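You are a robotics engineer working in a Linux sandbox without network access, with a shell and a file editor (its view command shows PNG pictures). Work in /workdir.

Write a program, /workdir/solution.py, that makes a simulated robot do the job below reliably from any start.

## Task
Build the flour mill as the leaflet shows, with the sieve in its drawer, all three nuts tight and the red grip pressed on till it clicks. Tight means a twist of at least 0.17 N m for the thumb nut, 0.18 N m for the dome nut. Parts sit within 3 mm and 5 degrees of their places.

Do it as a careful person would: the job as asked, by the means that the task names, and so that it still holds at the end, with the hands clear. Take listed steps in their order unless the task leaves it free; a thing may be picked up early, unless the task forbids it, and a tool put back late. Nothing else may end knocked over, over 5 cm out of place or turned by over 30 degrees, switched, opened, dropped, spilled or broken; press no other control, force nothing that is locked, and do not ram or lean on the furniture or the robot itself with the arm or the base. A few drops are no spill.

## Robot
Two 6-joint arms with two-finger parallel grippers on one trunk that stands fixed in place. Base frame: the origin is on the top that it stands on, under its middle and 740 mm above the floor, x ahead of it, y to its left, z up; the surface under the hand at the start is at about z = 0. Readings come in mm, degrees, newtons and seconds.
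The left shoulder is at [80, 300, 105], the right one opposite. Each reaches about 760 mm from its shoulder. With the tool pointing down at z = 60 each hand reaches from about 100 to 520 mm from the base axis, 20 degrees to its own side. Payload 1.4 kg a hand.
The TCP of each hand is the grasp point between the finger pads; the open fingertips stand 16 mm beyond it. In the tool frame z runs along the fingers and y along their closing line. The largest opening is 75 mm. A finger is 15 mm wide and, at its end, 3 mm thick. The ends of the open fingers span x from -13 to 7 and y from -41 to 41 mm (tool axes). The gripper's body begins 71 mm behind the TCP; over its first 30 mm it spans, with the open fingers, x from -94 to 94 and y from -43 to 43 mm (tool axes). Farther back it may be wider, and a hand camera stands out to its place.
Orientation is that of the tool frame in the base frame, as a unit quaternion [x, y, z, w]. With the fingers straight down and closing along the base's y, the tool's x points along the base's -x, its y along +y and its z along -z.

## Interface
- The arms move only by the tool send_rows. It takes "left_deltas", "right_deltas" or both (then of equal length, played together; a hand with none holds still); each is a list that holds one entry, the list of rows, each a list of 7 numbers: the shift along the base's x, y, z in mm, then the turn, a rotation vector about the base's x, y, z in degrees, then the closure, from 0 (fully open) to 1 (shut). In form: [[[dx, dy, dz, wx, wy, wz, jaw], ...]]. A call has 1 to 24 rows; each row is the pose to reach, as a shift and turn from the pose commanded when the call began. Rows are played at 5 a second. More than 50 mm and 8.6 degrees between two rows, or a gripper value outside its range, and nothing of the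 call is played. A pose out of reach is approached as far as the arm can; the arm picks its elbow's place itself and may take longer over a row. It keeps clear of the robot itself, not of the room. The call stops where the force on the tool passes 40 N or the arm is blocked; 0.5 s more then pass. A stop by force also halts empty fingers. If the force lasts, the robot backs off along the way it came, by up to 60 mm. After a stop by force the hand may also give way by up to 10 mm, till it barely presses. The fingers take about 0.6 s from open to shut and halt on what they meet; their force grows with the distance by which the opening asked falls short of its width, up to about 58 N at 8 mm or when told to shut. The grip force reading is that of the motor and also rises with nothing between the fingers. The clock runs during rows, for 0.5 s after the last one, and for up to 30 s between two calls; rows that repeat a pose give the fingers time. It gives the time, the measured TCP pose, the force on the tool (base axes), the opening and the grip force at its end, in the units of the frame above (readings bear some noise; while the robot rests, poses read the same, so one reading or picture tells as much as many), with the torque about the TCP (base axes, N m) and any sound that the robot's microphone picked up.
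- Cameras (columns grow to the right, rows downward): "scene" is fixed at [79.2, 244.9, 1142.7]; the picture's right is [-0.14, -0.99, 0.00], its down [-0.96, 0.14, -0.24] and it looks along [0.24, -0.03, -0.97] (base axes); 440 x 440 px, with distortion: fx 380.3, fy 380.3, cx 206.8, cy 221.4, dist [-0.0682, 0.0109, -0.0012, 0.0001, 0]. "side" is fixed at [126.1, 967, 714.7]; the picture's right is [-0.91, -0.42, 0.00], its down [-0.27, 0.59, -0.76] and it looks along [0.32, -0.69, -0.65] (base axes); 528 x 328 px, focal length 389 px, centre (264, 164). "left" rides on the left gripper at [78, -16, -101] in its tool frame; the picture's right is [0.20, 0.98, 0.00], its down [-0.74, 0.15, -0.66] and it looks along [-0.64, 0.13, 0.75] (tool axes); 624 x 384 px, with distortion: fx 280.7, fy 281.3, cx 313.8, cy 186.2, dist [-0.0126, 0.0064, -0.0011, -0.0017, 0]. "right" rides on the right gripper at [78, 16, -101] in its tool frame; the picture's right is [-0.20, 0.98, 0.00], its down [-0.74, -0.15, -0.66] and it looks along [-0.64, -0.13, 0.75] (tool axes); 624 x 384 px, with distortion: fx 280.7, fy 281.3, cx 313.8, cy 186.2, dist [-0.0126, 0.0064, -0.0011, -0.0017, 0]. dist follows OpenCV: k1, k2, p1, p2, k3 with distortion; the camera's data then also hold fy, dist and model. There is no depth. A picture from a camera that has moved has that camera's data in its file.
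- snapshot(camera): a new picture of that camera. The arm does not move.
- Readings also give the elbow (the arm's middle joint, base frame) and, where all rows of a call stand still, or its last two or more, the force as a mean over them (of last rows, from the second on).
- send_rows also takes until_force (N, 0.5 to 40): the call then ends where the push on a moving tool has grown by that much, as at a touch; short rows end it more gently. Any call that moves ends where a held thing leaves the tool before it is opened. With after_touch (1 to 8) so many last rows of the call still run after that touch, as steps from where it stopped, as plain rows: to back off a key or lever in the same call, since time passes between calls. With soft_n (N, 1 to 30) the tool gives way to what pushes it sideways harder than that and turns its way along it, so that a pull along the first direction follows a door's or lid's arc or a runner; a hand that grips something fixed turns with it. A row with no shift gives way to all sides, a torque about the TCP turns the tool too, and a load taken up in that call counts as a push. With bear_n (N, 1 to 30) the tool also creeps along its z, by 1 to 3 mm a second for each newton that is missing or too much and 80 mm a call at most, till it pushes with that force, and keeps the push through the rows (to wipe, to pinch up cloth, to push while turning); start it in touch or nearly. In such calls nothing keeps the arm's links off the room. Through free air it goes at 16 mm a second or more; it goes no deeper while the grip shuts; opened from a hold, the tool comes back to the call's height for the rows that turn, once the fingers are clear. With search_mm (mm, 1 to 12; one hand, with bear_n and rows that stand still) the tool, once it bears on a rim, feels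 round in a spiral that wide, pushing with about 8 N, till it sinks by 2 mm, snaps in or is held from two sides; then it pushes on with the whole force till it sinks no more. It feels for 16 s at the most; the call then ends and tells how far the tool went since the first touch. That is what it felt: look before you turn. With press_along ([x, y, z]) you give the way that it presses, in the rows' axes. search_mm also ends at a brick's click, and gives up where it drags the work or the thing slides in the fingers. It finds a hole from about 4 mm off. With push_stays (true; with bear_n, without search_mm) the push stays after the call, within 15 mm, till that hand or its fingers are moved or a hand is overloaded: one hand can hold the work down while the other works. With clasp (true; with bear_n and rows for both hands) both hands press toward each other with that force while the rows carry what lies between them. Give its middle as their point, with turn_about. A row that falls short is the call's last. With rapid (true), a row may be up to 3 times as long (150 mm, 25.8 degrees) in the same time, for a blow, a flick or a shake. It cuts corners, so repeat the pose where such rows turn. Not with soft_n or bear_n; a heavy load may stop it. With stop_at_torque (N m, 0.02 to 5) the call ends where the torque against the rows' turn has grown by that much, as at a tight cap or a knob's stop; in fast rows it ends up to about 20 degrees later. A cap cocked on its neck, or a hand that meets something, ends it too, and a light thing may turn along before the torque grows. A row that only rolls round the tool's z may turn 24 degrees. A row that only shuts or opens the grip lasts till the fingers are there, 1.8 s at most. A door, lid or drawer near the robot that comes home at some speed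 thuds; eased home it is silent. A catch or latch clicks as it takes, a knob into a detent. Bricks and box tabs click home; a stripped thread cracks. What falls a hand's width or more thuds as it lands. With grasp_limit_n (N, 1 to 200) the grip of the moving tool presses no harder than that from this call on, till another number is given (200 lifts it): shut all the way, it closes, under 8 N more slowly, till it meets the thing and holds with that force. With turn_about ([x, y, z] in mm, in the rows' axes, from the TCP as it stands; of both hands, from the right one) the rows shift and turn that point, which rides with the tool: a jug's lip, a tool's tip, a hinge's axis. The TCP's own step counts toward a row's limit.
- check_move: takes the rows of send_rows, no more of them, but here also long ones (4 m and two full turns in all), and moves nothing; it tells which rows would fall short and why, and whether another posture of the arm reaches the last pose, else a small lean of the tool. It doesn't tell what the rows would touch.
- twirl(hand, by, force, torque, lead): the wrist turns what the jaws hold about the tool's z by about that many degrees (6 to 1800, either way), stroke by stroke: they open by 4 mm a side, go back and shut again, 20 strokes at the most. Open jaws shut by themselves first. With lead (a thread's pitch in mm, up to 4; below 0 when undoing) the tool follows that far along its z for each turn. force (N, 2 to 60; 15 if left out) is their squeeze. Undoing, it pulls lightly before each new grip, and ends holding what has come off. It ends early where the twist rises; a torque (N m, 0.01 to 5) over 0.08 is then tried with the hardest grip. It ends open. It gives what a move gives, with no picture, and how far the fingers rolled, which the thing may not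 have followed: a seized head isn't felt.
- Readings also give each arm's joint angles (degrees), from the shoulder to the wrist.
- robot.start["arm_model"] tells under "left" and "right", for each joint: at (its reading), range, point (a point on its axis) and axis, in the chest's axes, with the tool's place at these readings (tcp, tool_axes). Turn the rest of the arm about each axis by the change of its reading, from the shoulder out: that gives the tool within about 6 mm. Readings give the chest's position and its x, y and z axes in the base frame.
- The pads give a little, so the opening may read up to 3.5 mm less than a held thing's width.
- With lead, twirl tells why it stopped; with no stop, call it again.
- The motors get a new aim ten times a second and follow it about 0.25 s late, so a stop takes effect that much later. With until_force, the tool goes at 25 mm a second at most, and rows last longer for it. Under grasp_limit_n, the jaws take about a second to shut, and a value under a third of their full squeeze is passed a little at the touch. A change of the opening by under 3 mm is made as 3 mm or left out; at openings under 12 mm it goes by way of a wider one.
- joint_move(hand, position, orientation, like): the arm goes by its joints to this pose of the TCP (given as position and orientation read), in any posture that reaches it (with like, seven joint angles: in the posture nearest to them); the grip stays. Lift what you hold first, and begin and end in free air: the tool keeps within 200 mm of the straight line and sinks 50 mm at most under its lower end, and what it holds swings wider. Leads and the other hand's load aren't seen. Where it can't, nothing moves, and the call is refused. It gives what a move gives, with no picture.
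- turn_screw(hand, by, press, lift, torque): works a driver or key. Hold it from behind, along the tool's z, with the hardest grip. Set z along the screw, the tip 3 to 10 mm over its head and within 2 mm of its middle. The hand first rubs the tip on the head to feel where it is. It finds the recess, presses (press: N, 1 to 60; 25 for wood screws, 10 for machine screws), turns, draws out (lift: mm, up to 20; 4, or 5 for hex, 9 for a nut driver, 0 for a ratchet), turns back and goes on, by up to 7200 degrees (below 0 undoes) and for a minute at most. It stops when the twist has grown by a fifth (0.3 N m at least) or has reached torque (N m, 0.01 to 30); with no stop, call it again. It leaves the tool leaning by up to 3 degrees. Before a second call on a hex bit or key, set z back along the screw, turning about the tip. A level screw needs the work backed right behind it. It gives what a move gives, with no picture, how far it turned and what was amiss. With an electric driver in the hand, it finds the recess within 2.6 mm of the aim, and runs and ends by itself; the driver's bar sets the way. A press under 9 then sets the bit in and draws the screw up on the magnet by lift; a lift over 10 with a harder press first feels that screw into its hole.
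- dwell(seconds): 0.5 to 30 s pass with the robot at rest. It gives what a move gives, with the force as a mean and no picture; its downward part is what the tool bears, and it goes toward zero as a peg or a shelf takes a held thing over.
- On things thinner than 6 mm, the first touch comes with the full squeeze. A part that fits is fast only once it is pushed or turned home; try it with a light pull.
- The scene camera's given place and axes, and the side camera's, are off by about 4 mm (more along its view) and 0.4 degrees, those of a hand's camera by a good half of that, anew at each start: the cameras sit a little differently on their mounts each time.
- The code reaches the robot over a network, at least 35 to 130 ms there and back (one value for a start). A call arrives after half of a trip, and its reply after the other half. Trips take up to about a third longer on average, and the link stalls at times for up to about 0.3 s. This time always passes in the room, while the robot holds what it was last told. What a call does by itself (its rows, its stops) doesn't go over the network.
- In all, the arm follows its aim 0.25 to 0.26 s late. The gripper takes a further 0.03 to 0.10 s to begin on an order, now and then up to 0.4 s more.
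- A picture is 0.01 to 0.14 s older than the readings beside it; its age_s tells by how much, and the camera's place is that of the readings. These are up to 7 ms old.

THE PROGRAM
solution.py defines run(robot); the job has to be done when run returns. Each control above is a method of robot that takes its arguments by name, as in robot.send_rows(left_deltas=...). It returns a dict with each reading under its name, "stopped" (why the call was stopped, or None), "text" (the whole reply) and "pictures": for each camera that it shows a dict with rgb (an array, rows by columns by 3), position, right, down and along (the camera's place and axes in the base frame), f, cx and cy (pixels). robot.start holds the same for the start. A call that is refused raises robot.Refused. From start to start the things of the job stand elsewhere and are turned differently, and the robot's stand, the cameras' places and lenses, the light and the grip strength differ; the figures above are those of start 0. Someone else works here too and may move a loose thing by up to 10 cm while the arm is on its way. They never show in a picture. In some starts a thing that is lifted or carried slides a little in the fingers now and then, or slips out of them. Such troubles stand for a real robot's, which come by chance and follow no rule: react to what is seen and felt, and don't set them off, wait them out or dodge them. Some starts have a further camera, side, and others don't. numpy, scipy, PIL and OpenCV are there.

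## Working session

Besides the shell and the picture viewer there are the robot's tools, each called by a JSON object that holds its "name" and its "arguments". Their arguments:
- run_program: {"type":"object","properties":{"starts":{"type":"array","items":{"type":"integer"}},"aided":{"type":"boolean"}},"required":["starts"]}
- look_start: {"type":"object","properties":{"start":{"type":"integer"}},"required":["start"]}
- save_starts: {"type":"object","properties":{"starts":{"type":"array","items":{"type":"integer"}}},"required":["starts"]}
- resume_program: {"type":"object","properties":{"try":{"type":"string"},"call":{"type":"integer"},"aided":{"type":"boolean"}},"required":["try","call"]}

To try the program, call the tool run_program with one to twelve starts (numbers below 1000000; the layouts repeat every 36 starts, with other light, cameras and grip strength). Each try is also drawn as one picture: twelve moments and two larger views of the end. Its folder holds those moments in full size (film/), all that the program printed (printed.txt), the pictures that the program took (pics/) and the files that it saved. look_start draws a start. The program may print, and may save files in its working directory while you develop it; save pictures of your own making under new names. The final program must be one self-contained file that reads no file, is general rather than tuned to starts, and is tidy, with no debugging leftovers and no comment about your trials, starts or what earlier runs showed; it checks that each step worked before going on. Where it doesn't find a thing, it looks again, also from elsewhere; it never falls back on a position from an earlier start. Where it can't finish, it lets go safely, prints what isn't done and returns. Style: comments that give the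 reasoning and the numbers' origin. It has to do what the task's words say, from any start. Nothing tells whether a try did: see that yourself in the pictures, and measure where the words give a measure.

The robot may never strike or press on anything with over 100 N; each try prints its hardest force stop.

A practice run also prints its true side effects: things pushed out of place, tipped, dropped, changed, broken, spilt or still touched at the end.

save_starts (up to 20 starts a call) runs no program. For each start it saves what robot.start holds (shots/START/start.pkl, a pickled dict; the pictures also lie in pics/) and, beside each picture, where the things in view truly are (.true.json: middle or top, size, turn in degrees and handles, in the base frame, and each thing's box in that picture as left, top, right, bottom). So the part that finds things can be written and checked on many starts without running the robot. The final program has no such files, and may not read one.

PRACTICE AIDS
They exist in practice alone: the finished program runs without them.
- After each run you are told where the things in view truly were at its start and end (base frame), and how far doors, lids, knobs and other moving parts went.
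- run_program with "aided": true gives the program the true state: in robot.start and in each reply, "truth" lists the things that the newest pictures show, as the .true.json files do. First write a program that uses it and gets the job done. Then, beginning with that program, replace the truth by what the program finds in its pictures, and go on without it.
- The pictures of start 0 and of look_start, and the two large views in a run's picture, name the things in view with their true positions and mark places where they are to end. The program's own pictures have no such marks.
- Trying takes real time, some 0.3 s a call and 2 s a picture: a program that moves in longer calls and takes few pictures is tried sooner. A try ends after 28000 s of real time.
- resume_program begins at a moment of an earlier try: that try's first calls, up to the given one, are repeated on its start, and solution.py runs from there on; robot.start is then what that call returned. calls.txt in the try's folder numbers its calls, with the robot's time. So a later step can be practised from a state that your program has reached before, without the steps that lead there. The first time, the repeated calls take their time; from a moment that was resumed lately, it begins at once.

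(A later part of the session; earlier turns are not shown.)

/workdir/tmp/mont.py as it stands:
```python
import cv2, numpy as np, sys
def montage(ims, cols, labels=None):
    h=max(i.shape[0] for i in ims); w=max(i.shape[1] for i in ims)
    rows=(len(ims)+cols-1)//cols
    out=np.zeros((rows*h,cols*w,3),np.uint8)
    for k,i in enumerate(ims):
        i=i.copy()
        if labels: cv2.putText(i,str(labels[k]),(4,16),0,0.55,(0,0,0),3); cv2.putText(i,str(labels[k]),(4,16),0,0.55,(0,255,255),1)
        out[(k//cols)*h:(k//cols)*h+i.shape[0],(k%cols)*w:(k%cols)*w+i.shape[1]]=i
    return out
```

{"name": "run_program", "arguments": {"starts": [372,375,378,380,385,386,392,393,395], "aided": false}}

```text
start 372: the program ran to its end; ended at 1555 s after 986 calls; force stops 0; side effects: none; picture: runs/060_start372/film.png
truly, at the start (base frame, mm): mill case middle [411.0, 136.0, 85.0], turned -107.0 degrees; flour drawer middle [217.0, 243.0, 24.0], turned 18.0 degrees; flour sieve middle [422.0, 304.0, 10.0], turned -74.0 degrees; mill shaft middle [476.0, -26.0, 72.0], turned -94.0 degrees; grinding cone middle [250.0, -24.0, 13.0], turned -49.0 degrees; grinding ring middle [191.0, 95.0, 14.0], turned -177.0 degrees; mill hopper middle [541.0, -176.0, 23.0], turned -76.0 degrees; pillar middle [365.0, -18.0, 41.0], turned -94.0 degrees; pillar middle [420.0, -22.0, 41.0], turned -94.0 degrees; bridge bar middle [243.0, 412.0, 5.0], turned 5.0 degrees; bearing bush middle [112.0, 78.0, 9.0], turned 176.0 degrees; copper spacer middle [188.0, -135.0, 5.0], turned -31.0 degrees; crank middle [469.0, 437.0, 12.0], turned -111.0 degrees; thumb nut middle [290.0, -81.0, 6.0], turned 77.0 degrees; thumb nut middle [352.0, -106.0, 6.0], turned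 102.0 degrees; dome nut middle [103.0, -136.0, 12.0], turned -136.0 degrees
truly, at the end (base frame, mm): mill case middle [403.0, 139.0, 85.0], turned -162.0 degrees; flour drawer middle [398.0, 159.0, 36.0], turned -161.0 degrees; flour sieve middle [401.0, 148.0, 46.0], turned 19.0 degrees; mill shaft middle [402.0, 139.0, 133.0], turned 139.0 degrees; grinding cone middle [403.0, 139.0, 100.0], turned 102.0 degrees; grinding ring middle [403.0, 139.0, 88.0], turned -174.0 degrees; mill hopper middle [403.0, 139.0, 117.0], turned 14.0 degrees; pillar middle [351.0, 121.0, 110.0], turned -55.0 degrees; pillar middle [457.0, 157.0, 110.0], turned -103.0 degrees; bridge bar middle [403.0, 139.0, 151.0], turned 19.0 degrees; bearing bush middle [402.0, 139.0, 156.0], turned -177.0 degrees; copper spacer middle [402.0, 139.0, 172.0], turned -90.0 degrees; crank middle [362.0, 123.0, 188.0], turned -160.0 degrees; thumb nut middle [350.0, 121.0, 162.0], turned 80.0 degrees; thumb nut middle [457.0, 156.0, 162.0], turned 103.0 degrees; dome nut middle [401.0, 139.0, 200.0], turned 102.0 degrees
Trying again: the sieve is not where it was.
Trying again: the pillar does not go on.
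The mill is built.

start 375: the program ran to its end; ended at 1448 s after 952 calls; force stops 0; side effects: none; picture: runs/060_start375/film.png
truly, at the start (base frame, mm): mill case middle [338.0, 54.0, 85.0], turned 64.0 degrees; flour drawer middle [260.0, 240.0, 24.0], turned -88.0 degrees; flour sieve middle [460.0, 215.0, 10.0], turned -90.0 degrees; mill shaft middle [475.0, -136.0, 72.0], turned -100.0 degrees; grinding cone middle [164.0, -26.0, 13.0], turned 163.0 degrees; grinding ring middle [243.0, -136.0, 14.0], turned 80.0 degrees; mill hopper middle [477.0, -278.0, 23.0], turned -16.0 degrees; pillar middle [364.0, -117.0, 41.0], turned -100.0 degrees; pillar middle [420.0, -126.0, 41.0], turned -100.0 degrees; bridge bar middle [313.0, 349.0, 5.0], turned -14.0 degrees; bearing bush middle [180.0, 79.0, 9.0], turned -1.0 degrees; copper spacer middle [158.0, 132.0, 5.0], turned 164.0 degrees; crank middle [473.0, 295.0, 12.0], turned -7.0 degrees; thumb nut middle [165.0, -185.0, 6.0], turned -167.0 degrees; thumb nut middle [141.0, -281.0, 6.0], turned 106.0 degrees; dome nut middle [572.0, -290.0, 12.0], turned 84.0 degrees
truly, at the end (base frame, mm): mill case middle [321.0, 54.0, 85.0], turned 170.0 degrees; flour drawer middle [326.0, 74.0, 36.0], turned 170.0 degrees; flour sieve middle [324.0, 63.0, 46.0], turned 170.0 degrees; mill shaft middle [320.0, 54.0, 133.0], turned 4.0 degrees; grinding cone middle [320.0, 54.0, 100.0], turned -106.0 degrees; grinding ring middle [320.0, 54.0, 88.0], turned 39.0 degrees; mill hopper middle [321.0, 54.0, 117.0], turned 36.0 degrees; pillar middle [266.0, 64.0, 110.0], turned -86.0 degrees; pillar middle [376.0, 44.0, 110.0], turned -101.0 degrees; bridge bar middle [321.0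, 54.0, 151.0], turned -10.0 degrees; bearing bush middle [320.0, 54.0, 156.0], turned 65.0 degrees; copper spacer middle [319.0, 54.0, 172.0], turned 32.0 degrees; crank middle [278.0, 61.0, 188.0], turned 170.0 degrees; thumb nut middle [266.0, 64.0, 162.0], turned -141.0 degrees; thumb nut middle [376.0, 44.0, 162.0], turned 78.0 degrees; dome nut middle [319.0, 54.0, 200.0], turned 179.0 degrees
Trying again: the thumb nut seems to lie where neither hand gets at it.
Trying again: the thumb nut seems to lie where neither hand gets at it.
Trying again: the fingers met something over the thumb nut.
The mill is built.

start 378: the program ran to its end; ended at 1406 s after 877 calls; force stops 0; side effects: none; picture: runs/060_start378/film.png
truly, at the start (base frame, mm): mill case middle [154.0, 128.0, 85.0], turned 119.0 degrees; flour drawer middle [204.0, 339.0, 24.0], turned -96.0 degrees; flour sieve middle [359.0, 356.0, 10.0], turned -20.0 degrees; mill shaft middle [423.0, -6.0, 72.0], turned -83.0 degrees; grinding cone middle [416.0, 238.0, 13.0], turned -53.0 degrees; grinding ring middle [430.0, 96.0, 14.0], turned -91.0 degrees; mill hopper middle [551.0, -145.0, 23.0], turned -64.0 degrees; pillar middle [311.0, -19.0, 41.0], turned -83.0 degrees; pillar middle [367.0, -12.0, 41.0], turned -83.0 degrees; bridge bar middle [269.0, 475.0, 5.0], turned -4.0 degrees; bearing bush middle [258.0, -128.0, 9.0], turned 23.0 degrees; copper spacer middle [112.0, -154.0, 5.0], turned 150.0 degrees; crank middle [531.0, 458.0, 12.0], turned -160.0 degrees; thumb nut middle [242.0, -37.0, 6.0], turned 124.0 degrees; thumb nut middle [181.0, -65.0, 6.0], turned 65.0 degrees; dome nut middle [396.0, 165.0, 12.0], turned 92.0 degrees
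truly, at the end (base frame, mm): mill case middle [307.0, 131.0, 85.0], turned 176.0 degrees; flour drawer middle [307.0, 152.0, 36.0], turned 176.0 degrees; flour sieve middle [307.0, 140.0, 46.0], turned 176.0 degrees; mill shaft middle [306.0, 131.0, 133.0], turned 75.0 degrees; grinding cone middle [306.0, 131.0, 100.0], turned 70.0 degrees; grinding ring middle [307.0, 130.0, 88.0], turned -5.0 degrees; mill hopper middle [307.0, 130.0, 117.0], turned -35.0 degrees; pillar middle [251.0, 135.0, 110.0], turned -63.0 degrees; pillar middle [362.0, 128.0, 110.0], turned -79.0 degrees; bridge bar middle [307.0, 131.0, 151.0], turned -4.0 degrees; bearing bush middle [306.0, 131.0, 156.0], turned 42.0 degrees; copper spacer middle [305.0, 131.0, 172.0], turned 35.0 degrees; crank middle [263.0, 133.0, 188.0], turned 177.0 degrees; thumb nut middle [251.0, 135.0, 162.0], turned 120.0 degrees; thumb nut middle [363.0, 128.0, 162.0], turned 79.0 degrees; dome nut middle [304.0, 131.0, 200.0], turned 162.0 degrees
The mill is built.

start 380: the program ran to its end; ended at 1440 s after 974 calls; force stops 0; side effects: none; picture: runs/060_start380/film.png
truly, at the start (base frame, mm): mill case middle [405.0, 347.0, 85.0], turned -103.0 degrees; flour drawer middle [196.0, 438.0, 24.0], turned 111.0 degrees; flour sieve middle [459.0, 549.0, 10.0], turned -89.0 degrees; mill shaft middle [457.0, 210.0, 72.0], turned -91.0 degrees; grinding cone middle [251.0, 140.0, 13.0], turned 167.0 degrees; grinding ring middle [247.0, 257.0, 14.0], turned -61.0 degrees; mill hopper middle [426.0, 66.0, 23.0], turned -99.0 degrees; pillar middle [345.0, 212.0, 41.0], turned -91.0 degrees; pillar middle [401.0, 211.0, 41.0], turned -91.0 degrees; bridge bar middle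 [176.0, 608.0, 5.0], turned -36.0 degrees; bearing bush middle [336.0, 511.0, 9.0], turned 74.0 degrees; copper spacer middle [598.0, 66.0, 5.0], turned -167.0 degrees; crank middle [620.0, 624.0, 12.0], turned 128.0 degrees; thumb nut middle [112.0, 197.0, 6.0], turned 77.0 degrees; thumb nut middle [319.0, 85.0, 6.0], turned 107.0 degrees; dome nut middle [237.0, 54.0, 12.0], turned 67.0 degrees
truly, at the end (base frame, mm): mill case middle [354.0, 357.0, 85.0], turned -123.0 degrees; flour drawer middle [337.0, 369.0, 36.0], turned -123.0 degrees; flour sieve middle [346.0, 363.0, 46.0], turned 57.0 degrees; mill shaft middle [354.0, 356.0, 133.0], turned -21.0 degrees; grinding cone middle [355.0, 357.0, 100.0], turned -129.0 degrees; grinding ring middle [354.0, 357.0, 88.0], turned -139.0 degrees; mill hopper middle [353.0, 357.0, 117.0], turned -72.0 degrees; pillar middle [324.0, 311.0, 110.0], turned -47.0 degrees; pillar middle [385.0, 404.0, 110.0], turned -78.0 degrees; bridge bar middle [354.0, 357.0, 151.0], turned -123.0 degrees; bearing bush middle [354.0, 356.0, 156.0], turned 73.0 degrees; copper spacer middle [353.0, 356.0, 172.0], turned -58.0 degrees; crank middle [332.0, 320.0, 188.0], turned -122.0 degrees; thumb nut middle [385.0, 404.0, 162.0], turned 89.0 degrees; thumb nut middle [324.0, 310.0, 162.0], turned 94.0 degrees; dome nut middle [353.0, 355.0, 200.0], turned 134.0 degrees
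Trying again: the sieve does not go on.
Trying again: the bridge is not where it was.
The mill is built.

start 385: the program ran to its end; ended at 1492 s after 1007 calls; force stops 0; side effects: none; picture: runs/060_start385/film.png
truly, at the start (base frame, mm): mill case middle [431.0, 51.0, 85.0], turned -93.0 degrees; flour drawer middle [263.0, 228.0, 24.0], turned -80.0 degrees; flour sieve middle [431.0, 212.0, 10.0], turned 101.0 degrees; mill shaft middle [476.0, -137.0, 72.0], turned -91.0 degrees; grinding cone middle [215.0, -219.0, 13.0], turned -1.0 degrees; grinding ring middle [361.0, -230.0, 14.0], turned -24.0 degrees; mill hopper middle [511.0, -268.0, 23.0], turned 120.0 degrees; pillar middle [364.0, -134.0, 41.0], turned -91.0 degrees; pillar middle [420.0, -135.0, 41.0], turned -91.0 degrees; bridge bar middle [254.0, 352.0, 5.0], turned 16.0 degrees; bearing bush middle [327.0, -301.0, 9.0], turned -82.0 degrees; copper spacer middle [199.0, -3.0, 5.0], turned -48.0 degrees; crank middle [434.0, 368.0, 12.0], turned 4.0 degrees; thumb nut middle [238.0, 80.0, 6.0], turned -135.0 degrees; thumb nut middle [263.0, -186.0, 6.0], turned 89.0 degrees; dome nut middle [291.0, -125.0, 12.0], turned -90.0 degrees
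truly, at the end (base frame, mm): mill case middle [413.0, 92.0, 85.0], turned -165.0 degrees; flour drawer middle [406.0, 111.0, 36.0], turned -165.0 degrees; flour sieve middle [408.0, 100.0, 46.0], turned 15.0 degrees; mill shaft middle [412.0, 92.0, 133.0], turned 121.0 degrees; grinding cone middle [413.0, 92.0, 100.0], turned -155.0 degrees; grinding ring middle [413.0, 92.0, 88.0], turned -70.0 degrees; mill hopper middle [413.0, 92.0, 117.0], turned -178.0 degrees; pillar middle [359.0, 78.0, 110.0], turned -45.0 degrees; pillar middle [467.0, 106.0, 110.0], turned -91.0 degrees; bridge bar middle [413.0, 91.0, 151.0], turned 15.0 degrees; bearing bush middle [412.0, 92.0, 156.0], turned 0.0 degrees; copper spacer middle [412.0, 91.0, 172.0], turned -149.0 degrees; crank middle [371.0, 79.0, 188.0], turned -164.0 degrees; thumb nut middle [359.0, 77.0, 162.0], turned -153.0 degrees; thumb nut middle [467.0, 106.0, 162.0], turned 92.0 degrees; dome nut middle [411.0, 91.0, 200.0], turned 85.0 degrees
Trying again: the sieve is not where it was.
The mill is built.

start 386: the program ran to its end; ended at 1325 s after 881 calls; force stops 0; side effects: none; picture: runs/060_start386/film.png
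truly, at the start (base frame, mm): mill case middle [397.0, 329.0, 85.0], turned -92.0 degrees; flour drawer middle [162.0, 494.0, 24.0], turned 153.0 degrees; flour sieve middle [423.0, 493.0, 10.0], turned 166.0 degrees; mill shaft middle [464.0, 202.0, 72.0], turned -79.0 degrees; grinding cone middle [98.0, 150.0, 13.0], turned 30.0 degrees; grinding ring middle [338.0, 87.0, 14.0], turned -98.0 degrees; mill hopper middle [460.0, 44.0, 23.0], turned -148.0 degrees; pillar middle [354.0, 182.0, 41.0], turned -79.0 degrees; pillar middle [409.0, 192.0, 41.0], turned -79.0 degrees; bridge bar middle [266.0, 655.0, 5.0], turned -153.0 degrees; bearing bush middle [187.0, 278.0, 9.0], turned 35.0 degrees; copper spacer middle [240.0, 303.0, 5.0], turned -161.0 degrees; crank middle [459.0, 641.0, 12.0], turned 20.0 degrees; thumb nut middle [194.0, 200.0, 6.0], turned 54.0 degrees; thumb nut middle [307.0, 473.0, 6.0], turned 168.0 degrees; dome nut middle [196.0, 361.0, 12.0], turned -10.0 degrees
truly, at the end (base frame, mm): mill case middle [369.0, 341.0, 85.0], turned -125.0 degrees; flour drawer middle [352.0, 353.0, 36.0], turned -125.0 degrees; flour sieve middle [362.0, 346.0, 46.0], turned -125.0 degrees; mill shaft middle [369.0, 340.0, 133.0], turned 5.0 degrees; grinding cone middle [369.0, 340.0, 100.0], turned 139.0 degrees; grinding ring middle [369.0, 340.0, 88.0], turned -103.0 degrees; mill hopper middle [368.0, 340.0, 117.0], turned -108.0 degrees; pillar middle [337.0, 295.0, 110.0], turned -36.0 degrees; pillar middle [401.0, 388.0, 110.0], turned -66.0 degrees; bridge bar middle [369.0, 341.0, 151.0], turned -125.0 degrees; bearing bush middle [369.0, 340.0, 156.0], turned 10.0 degrees; copper spacer middle [368.0, 339.0, 172.0], turned -97.0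 degrees; crank middle [346.0, 304.0, 188.0], turned -124.0 degrees; thumb nut middle [401.0, 387.0, 162.0], turned 20.0 degrees; thumb nut middle [337.0, 295.0, 162.0], turned 158.0 degrees; dome nut middle [368.0, 339.0, 200.0], turned -61.0 degrees
Trying again: the thumb nut is not where it was.
The mill is built.

start 392: the program ran to its end; ended at 1513 s after 991 calls; force stops 0; side effects: none; picture: runs/060_start392/film.png
truly, at the start (base frame, mm): mill case middle [434.0, 469.0, 85.0], turned 2.0 degrees; flour drawer middle [147.0, 531.0, 24.0], turned 70.0 degrees; flour sieve middle [424.0, 638.0, 10.0], turned -79.0 degrees; mill shaft middle [458.0, 271.0, 72.0], turned -84.0 degrees; grinding cone middle [150.0, 313.0, 13.0], turned 163.0 degrees; grinding ring middle [266.0, 391.0, 14.0], turned -149.0 degrees; mill hopper middle [428.0, 133.0, 23.0], turned 27.0 degrees; pillar middle [347.0, 259.0, 41.0], turned -84.0 degrees; pillar middle [403.0, 265.0, 41.0], turned -84.0 degrees; bridge bar middle [177.0, 688.0, 5.0], turned 163.0 degrees; bearing bush middle [174.0, 250.0, 9.0], turned -135.0 degrees; copper spacer middle [177.0, 105.0, 5.0], turned 7.0 degrees; crank middle [311.0, 604.0, 12.0], turned -93.0 degrees; thumb nut middle [206.0, 318.0, 6.0], turned 66.0 degrees; thumb nut middle [129.0, 417.0, 6.0], turned -149.0 degrees; dome nut middle [262.0, 300.0, 12.0], turned 40.0 degrees
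truly, at the end (base frame, mm): mill case middle [357.0, 402.0, 85.0], turned -116.0 degrees; flour drawer middle [339.0, 413.0, 36.0], turned -116.0 degrees; flour sieve middle [349.0, 408.0, 46.0], turned 64.0 degrees; mill shaft middle [357.0, 401.0, 133.0], turned 14.0 degrees; grinding cone middle [357.0, 402.0, 100.0], turned 52.0 degrees; grinding ring middle [357.0, 403.0, 88.0], turned -162.0 degrees; mill hopper middle [357.0, 403.0, 117.0], turned 76.0 degrees; pillar middle [332.0, 352.0, 110.0], turned -57.0 degrees; pillar middle [382.0, 453.0, 110.0], turned -69.0 degrees; bridge bar middle [357.0, 402.0, 151.0], turned 64.0 degrees; bearing bush middle [357.0, 401.0, 156.0], turned -101.0 degrees; copper spacer middle [356.0, 401.0, 172.0], turned -112.0 degrees; crank middle [340.0, 362.0, 188.0], turned -114.0 degrees; thumb nut middle [333.0, 352.0, 162.0], turned 10.0 degrees; thumb nut middle [382.0, 453.0, 162.0], turned -165.0 degrees; dome nut middle [356.0, 400.0, 200.0], turned 74.0 degrees
Trying again: no grasp takes the bush to its place.
The mill is built.

start 393: the program ran to its end; ended at 1421 s after 859 calls; force stops 0; side effects: none; picture: runs/060_start393/film.png
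truly, at the start (base frame, mm): mill case middle [393.0, 54.0, 85.0], turned 98.0 degrees; flour drawer middle [220.0, 200.0, 24.0], turned 2.0 degrees; flour sieve middle [445.0, 216.0, 10.0], turned -106.0 degrees; mill shaft middle [468.0, -82.0, 72.0], turned -83.0 degrees; grinding cone middle [232.0, -261.0, 13.0], turned 91.0 degrees; grinding ring middle [218.0, -100.0, 14.0], turned -92.0 degrees; mill hopper middle [386.0, -263.0, 23.0], turned 150.0 degrees; pillar middle [357.0, -96.0, 41.0], turned -83.0 degrees; pillar middle [413.0, -89.0, 41.0], turned -83.0 degrees; bridge bar middle [302.0, 353.0, 5.0], turned 140.0 degrees; bearing bush middle [185.0, 39.0, 9.0], turned 60.0 degrees; copper spacer middle [313.0, -158.0, 5.0], turned -104.0 degrees; crank middle [333.0, 215.0, 12.0], turned -70.0 degrees; thumb nut middle [415.0, -167.0, 6.0], turned -52.0 degrees; thumb nut middle [158.0, -121.0, 6.0], turned 169.0 degrees; dome nut middle [246.0, 64.0, 12.0], turned 146.0 degrees
truly, at the end (base frame, mm): mill case middle [390.0, 52.0, 85.0], turned 176.0 degrees; flour drawer middle [390.0, 73.0, 36.0], turned 176.0 degrees; flour sieve middle [390.0, 62.0, 46.0], turned -4.0 degrees; mill shaft middle [389.0, 53.0, 133.0], turned 22.0 degrees; grinding cone middle [389.0, 52.0, 100.0], turned -158.0 degrees; grinding ring middle [389.0, 52.0, 88.0], turned -82.0 degrees; mill hopper middle [390.0, 52.0, 117.0], turned 136.0 degrees; pillar middle [333.0, 56.0, 110.0], turned -65.0 degrees; pillar middle [445.0, 48.0, 110.0], turned -147.0 degrees; bridge bar middle [389.0, 52.0, 151.0], turned 176.0 degrees; bearing bush middle [389.0, 53.0, 156.0], turned 71.0 degrees; copper spacer middle [387.0, 53.0, 172.0], turned 27.0 degrees;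 crank middle [346.0, 56.0, 188.0], turned 176.0 degrees; thumb nut middle [334.0, 56.0, 162.0], turned -56.0 degrees; thumb nut middle [445.0, 48.0, 162.0], turned 176.0 degrees; dome nut middle [387.0, 53.0, 200.0], turned -169.0 degrees
The mill is built.

start 395: the program ran to its end; ended at 1380 s after 923 calls; force stops 0; side effects: none; picture: runs/060_start395/film.png
truly, at the start (base frame, mm): mill case middle [346.0, 290.0, 85.0], turned -94.0 degrees; flour drawer middle [159.0, 463.0, 24.0], turned -110.0 degrees; flour sieve middle [327.0, 453.0, 10.0], turned -99.0 degrees; mill shaft middle [349.0, 120.0, 72.0], turned -88.0 degrees; grinding cone middle [277.0, -54.0, 13.0], turned 92.0 degrees; grinding ring middle [31.0, 95.0, 14.0], turned 179.0 degrees; mill hopper middle [368.0, -3.0, 23.0], turned -111.0 degrees; pillar middle [237.0, 116.0, 41.0], turned -88.0 degrees; pillar middle [293.0, 118.0, 41.0], turned -88.0 degrees; bridge bar middle [248.0, 615.0, 5.0], turned -22.0 degrees; bearing bush middle [125.0, 108.0, 9.0], turned -43.0 degrees; copper spacer middle [187.0, 205.0, 5.0], turned -64.0 degrees; crank middle [438.0, 576.0, 12.0], turned 42.0 degrees; thumb nut middle [199.0, 338.0, 6.0], turned 177.0 degrees; thumb nut middle [88.0, 181.0, 6.0], turned 135.0 degrees; dome nut middle [188.0, 52.0, 12.0], turned 50.0 degrees
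truly, at the end (base frame, mm): mill case middle [369.0, 291.0, 85.0], turned -136.0 degrees; flour drawer middle [355.0, 306.0, 36.0], turned -136.0 degrees; flour sieve middle [362.0, 297.0, 46.0], turned -136.0 degrees; mill shaft middle [368.0, 290.0, 133.0], turned -177.0 degrees; grinding cone middle [368.0, 290.0, 100.0], turned 4.0 degrees; grinding ring middle [369.0, 290.0, 88.0], turned -168.0 degrees; mill hopper middle [369.0, 290.0, 117.0], turned -65.0 degrees; pillar middle [329.0, 251.0, 110.0], turned -30.0 degrees; pillar middle [408.0, 330.0, 110.0], turned -31.0 degrees; bridge bar middle [368.0, 290.0, 151.0], turned 45.0 degrees; bearing bush middle [368.0, 290.0, 156.0], turned -31.0 degrees; copper spacer middle [367.0, 289.0, 172.0], turned -69.0 degrees; crank middle [338.0, 259.0, 188.0], turned -135.0 degrees; thumb nut middle [409.0, 330.0, 162.0], turned 96.0 degrees; thumb nut middle [329.0, 251.0, 162.0], turned 84.0 degrees; dome nut middle [368.0, 288.0, 200.0], turned -68.0 degrees
Trying again: the sieve is not where it was.
The mill is built.
```

```bash
cd /workdir; cmp solution.py old/solution_060.py && echo same; python - <<'E'
import cv2,glob,numpy as np,sys
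sys.path.insert(0,'/workdir/tmp')
from mont import montage
ims=[];L=[]
for d in sorted(glob.glob('runs/060_*')):
    fs=sorted(glob.glob(d+'/pics/*.png'),key=lambda f:int(f.split('/')[-1].split('_')[0]))
    f=[f for f in fs if 'left' in f or 'right' in f][-1]
    ims.append(cv2.resize(cv2.imread(f)[::-1,::-1],None,fx=.8,fy=.8,interpolation=cv2.INTER_AREA)); L.append(d[-3:])
cv2.imwrite('tmp/m.png',montage(ims,3,L))
E
```

```text
same
```

View /workdir/tmp/m.png

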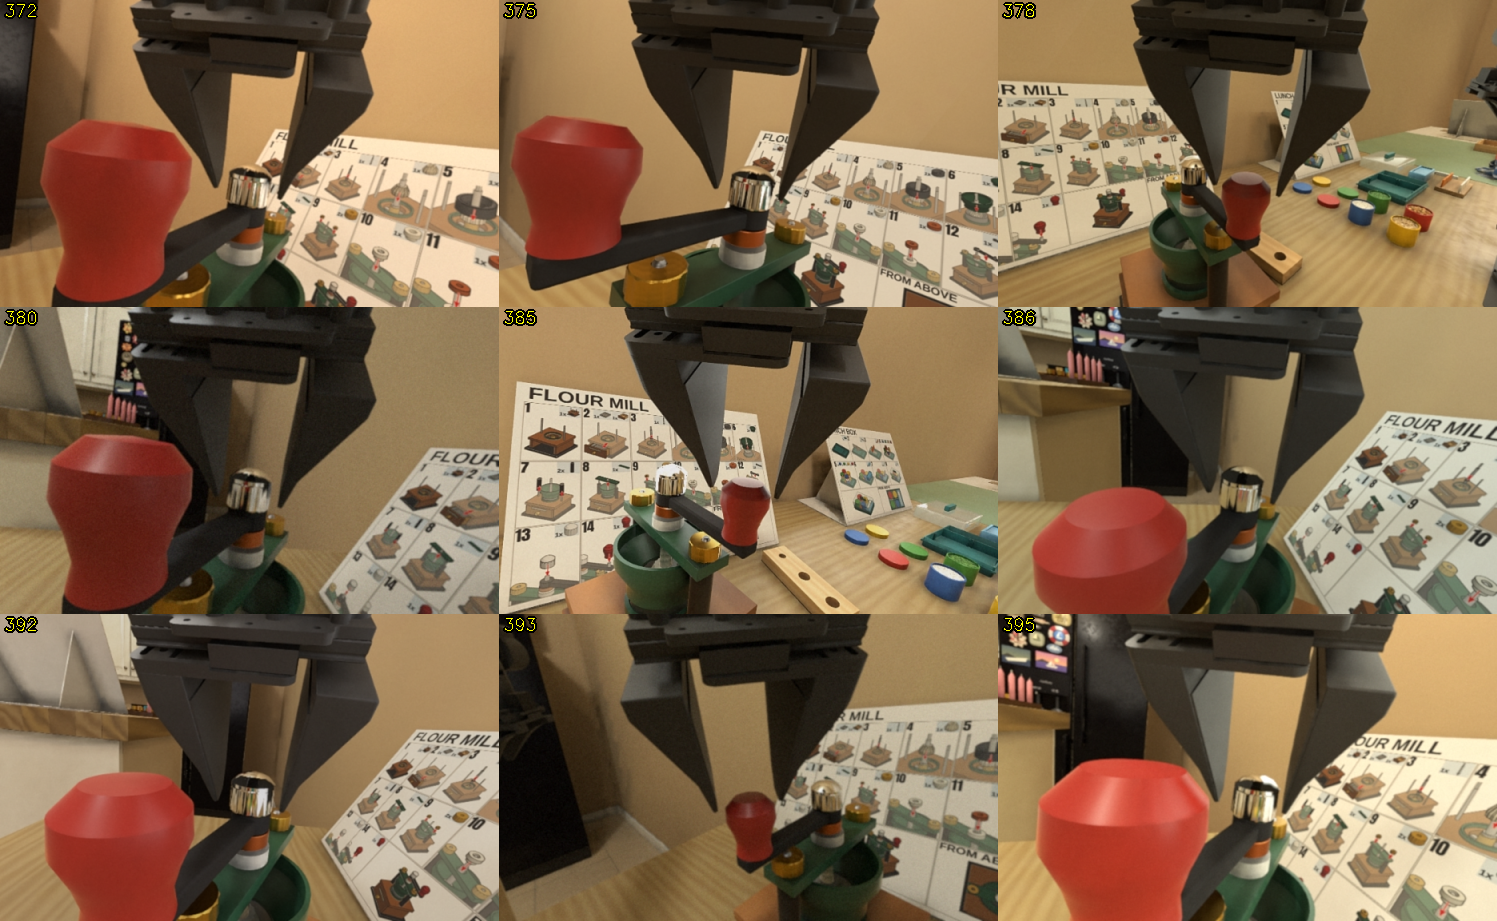

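```bash
cd /workdir && cmp solution.py old/solution_060.py && echo same && wc solution.py && grep -n "open(\|np.load\|imread\|imwrite\|pickle\|truth" solution.py | head -20; ls -d */ | head -40
```

```text
same
  3305  20881 159733 solution.py
dev/
old/
ov/
pics/
runs/
shots/
src/
start0/
tmp/
```

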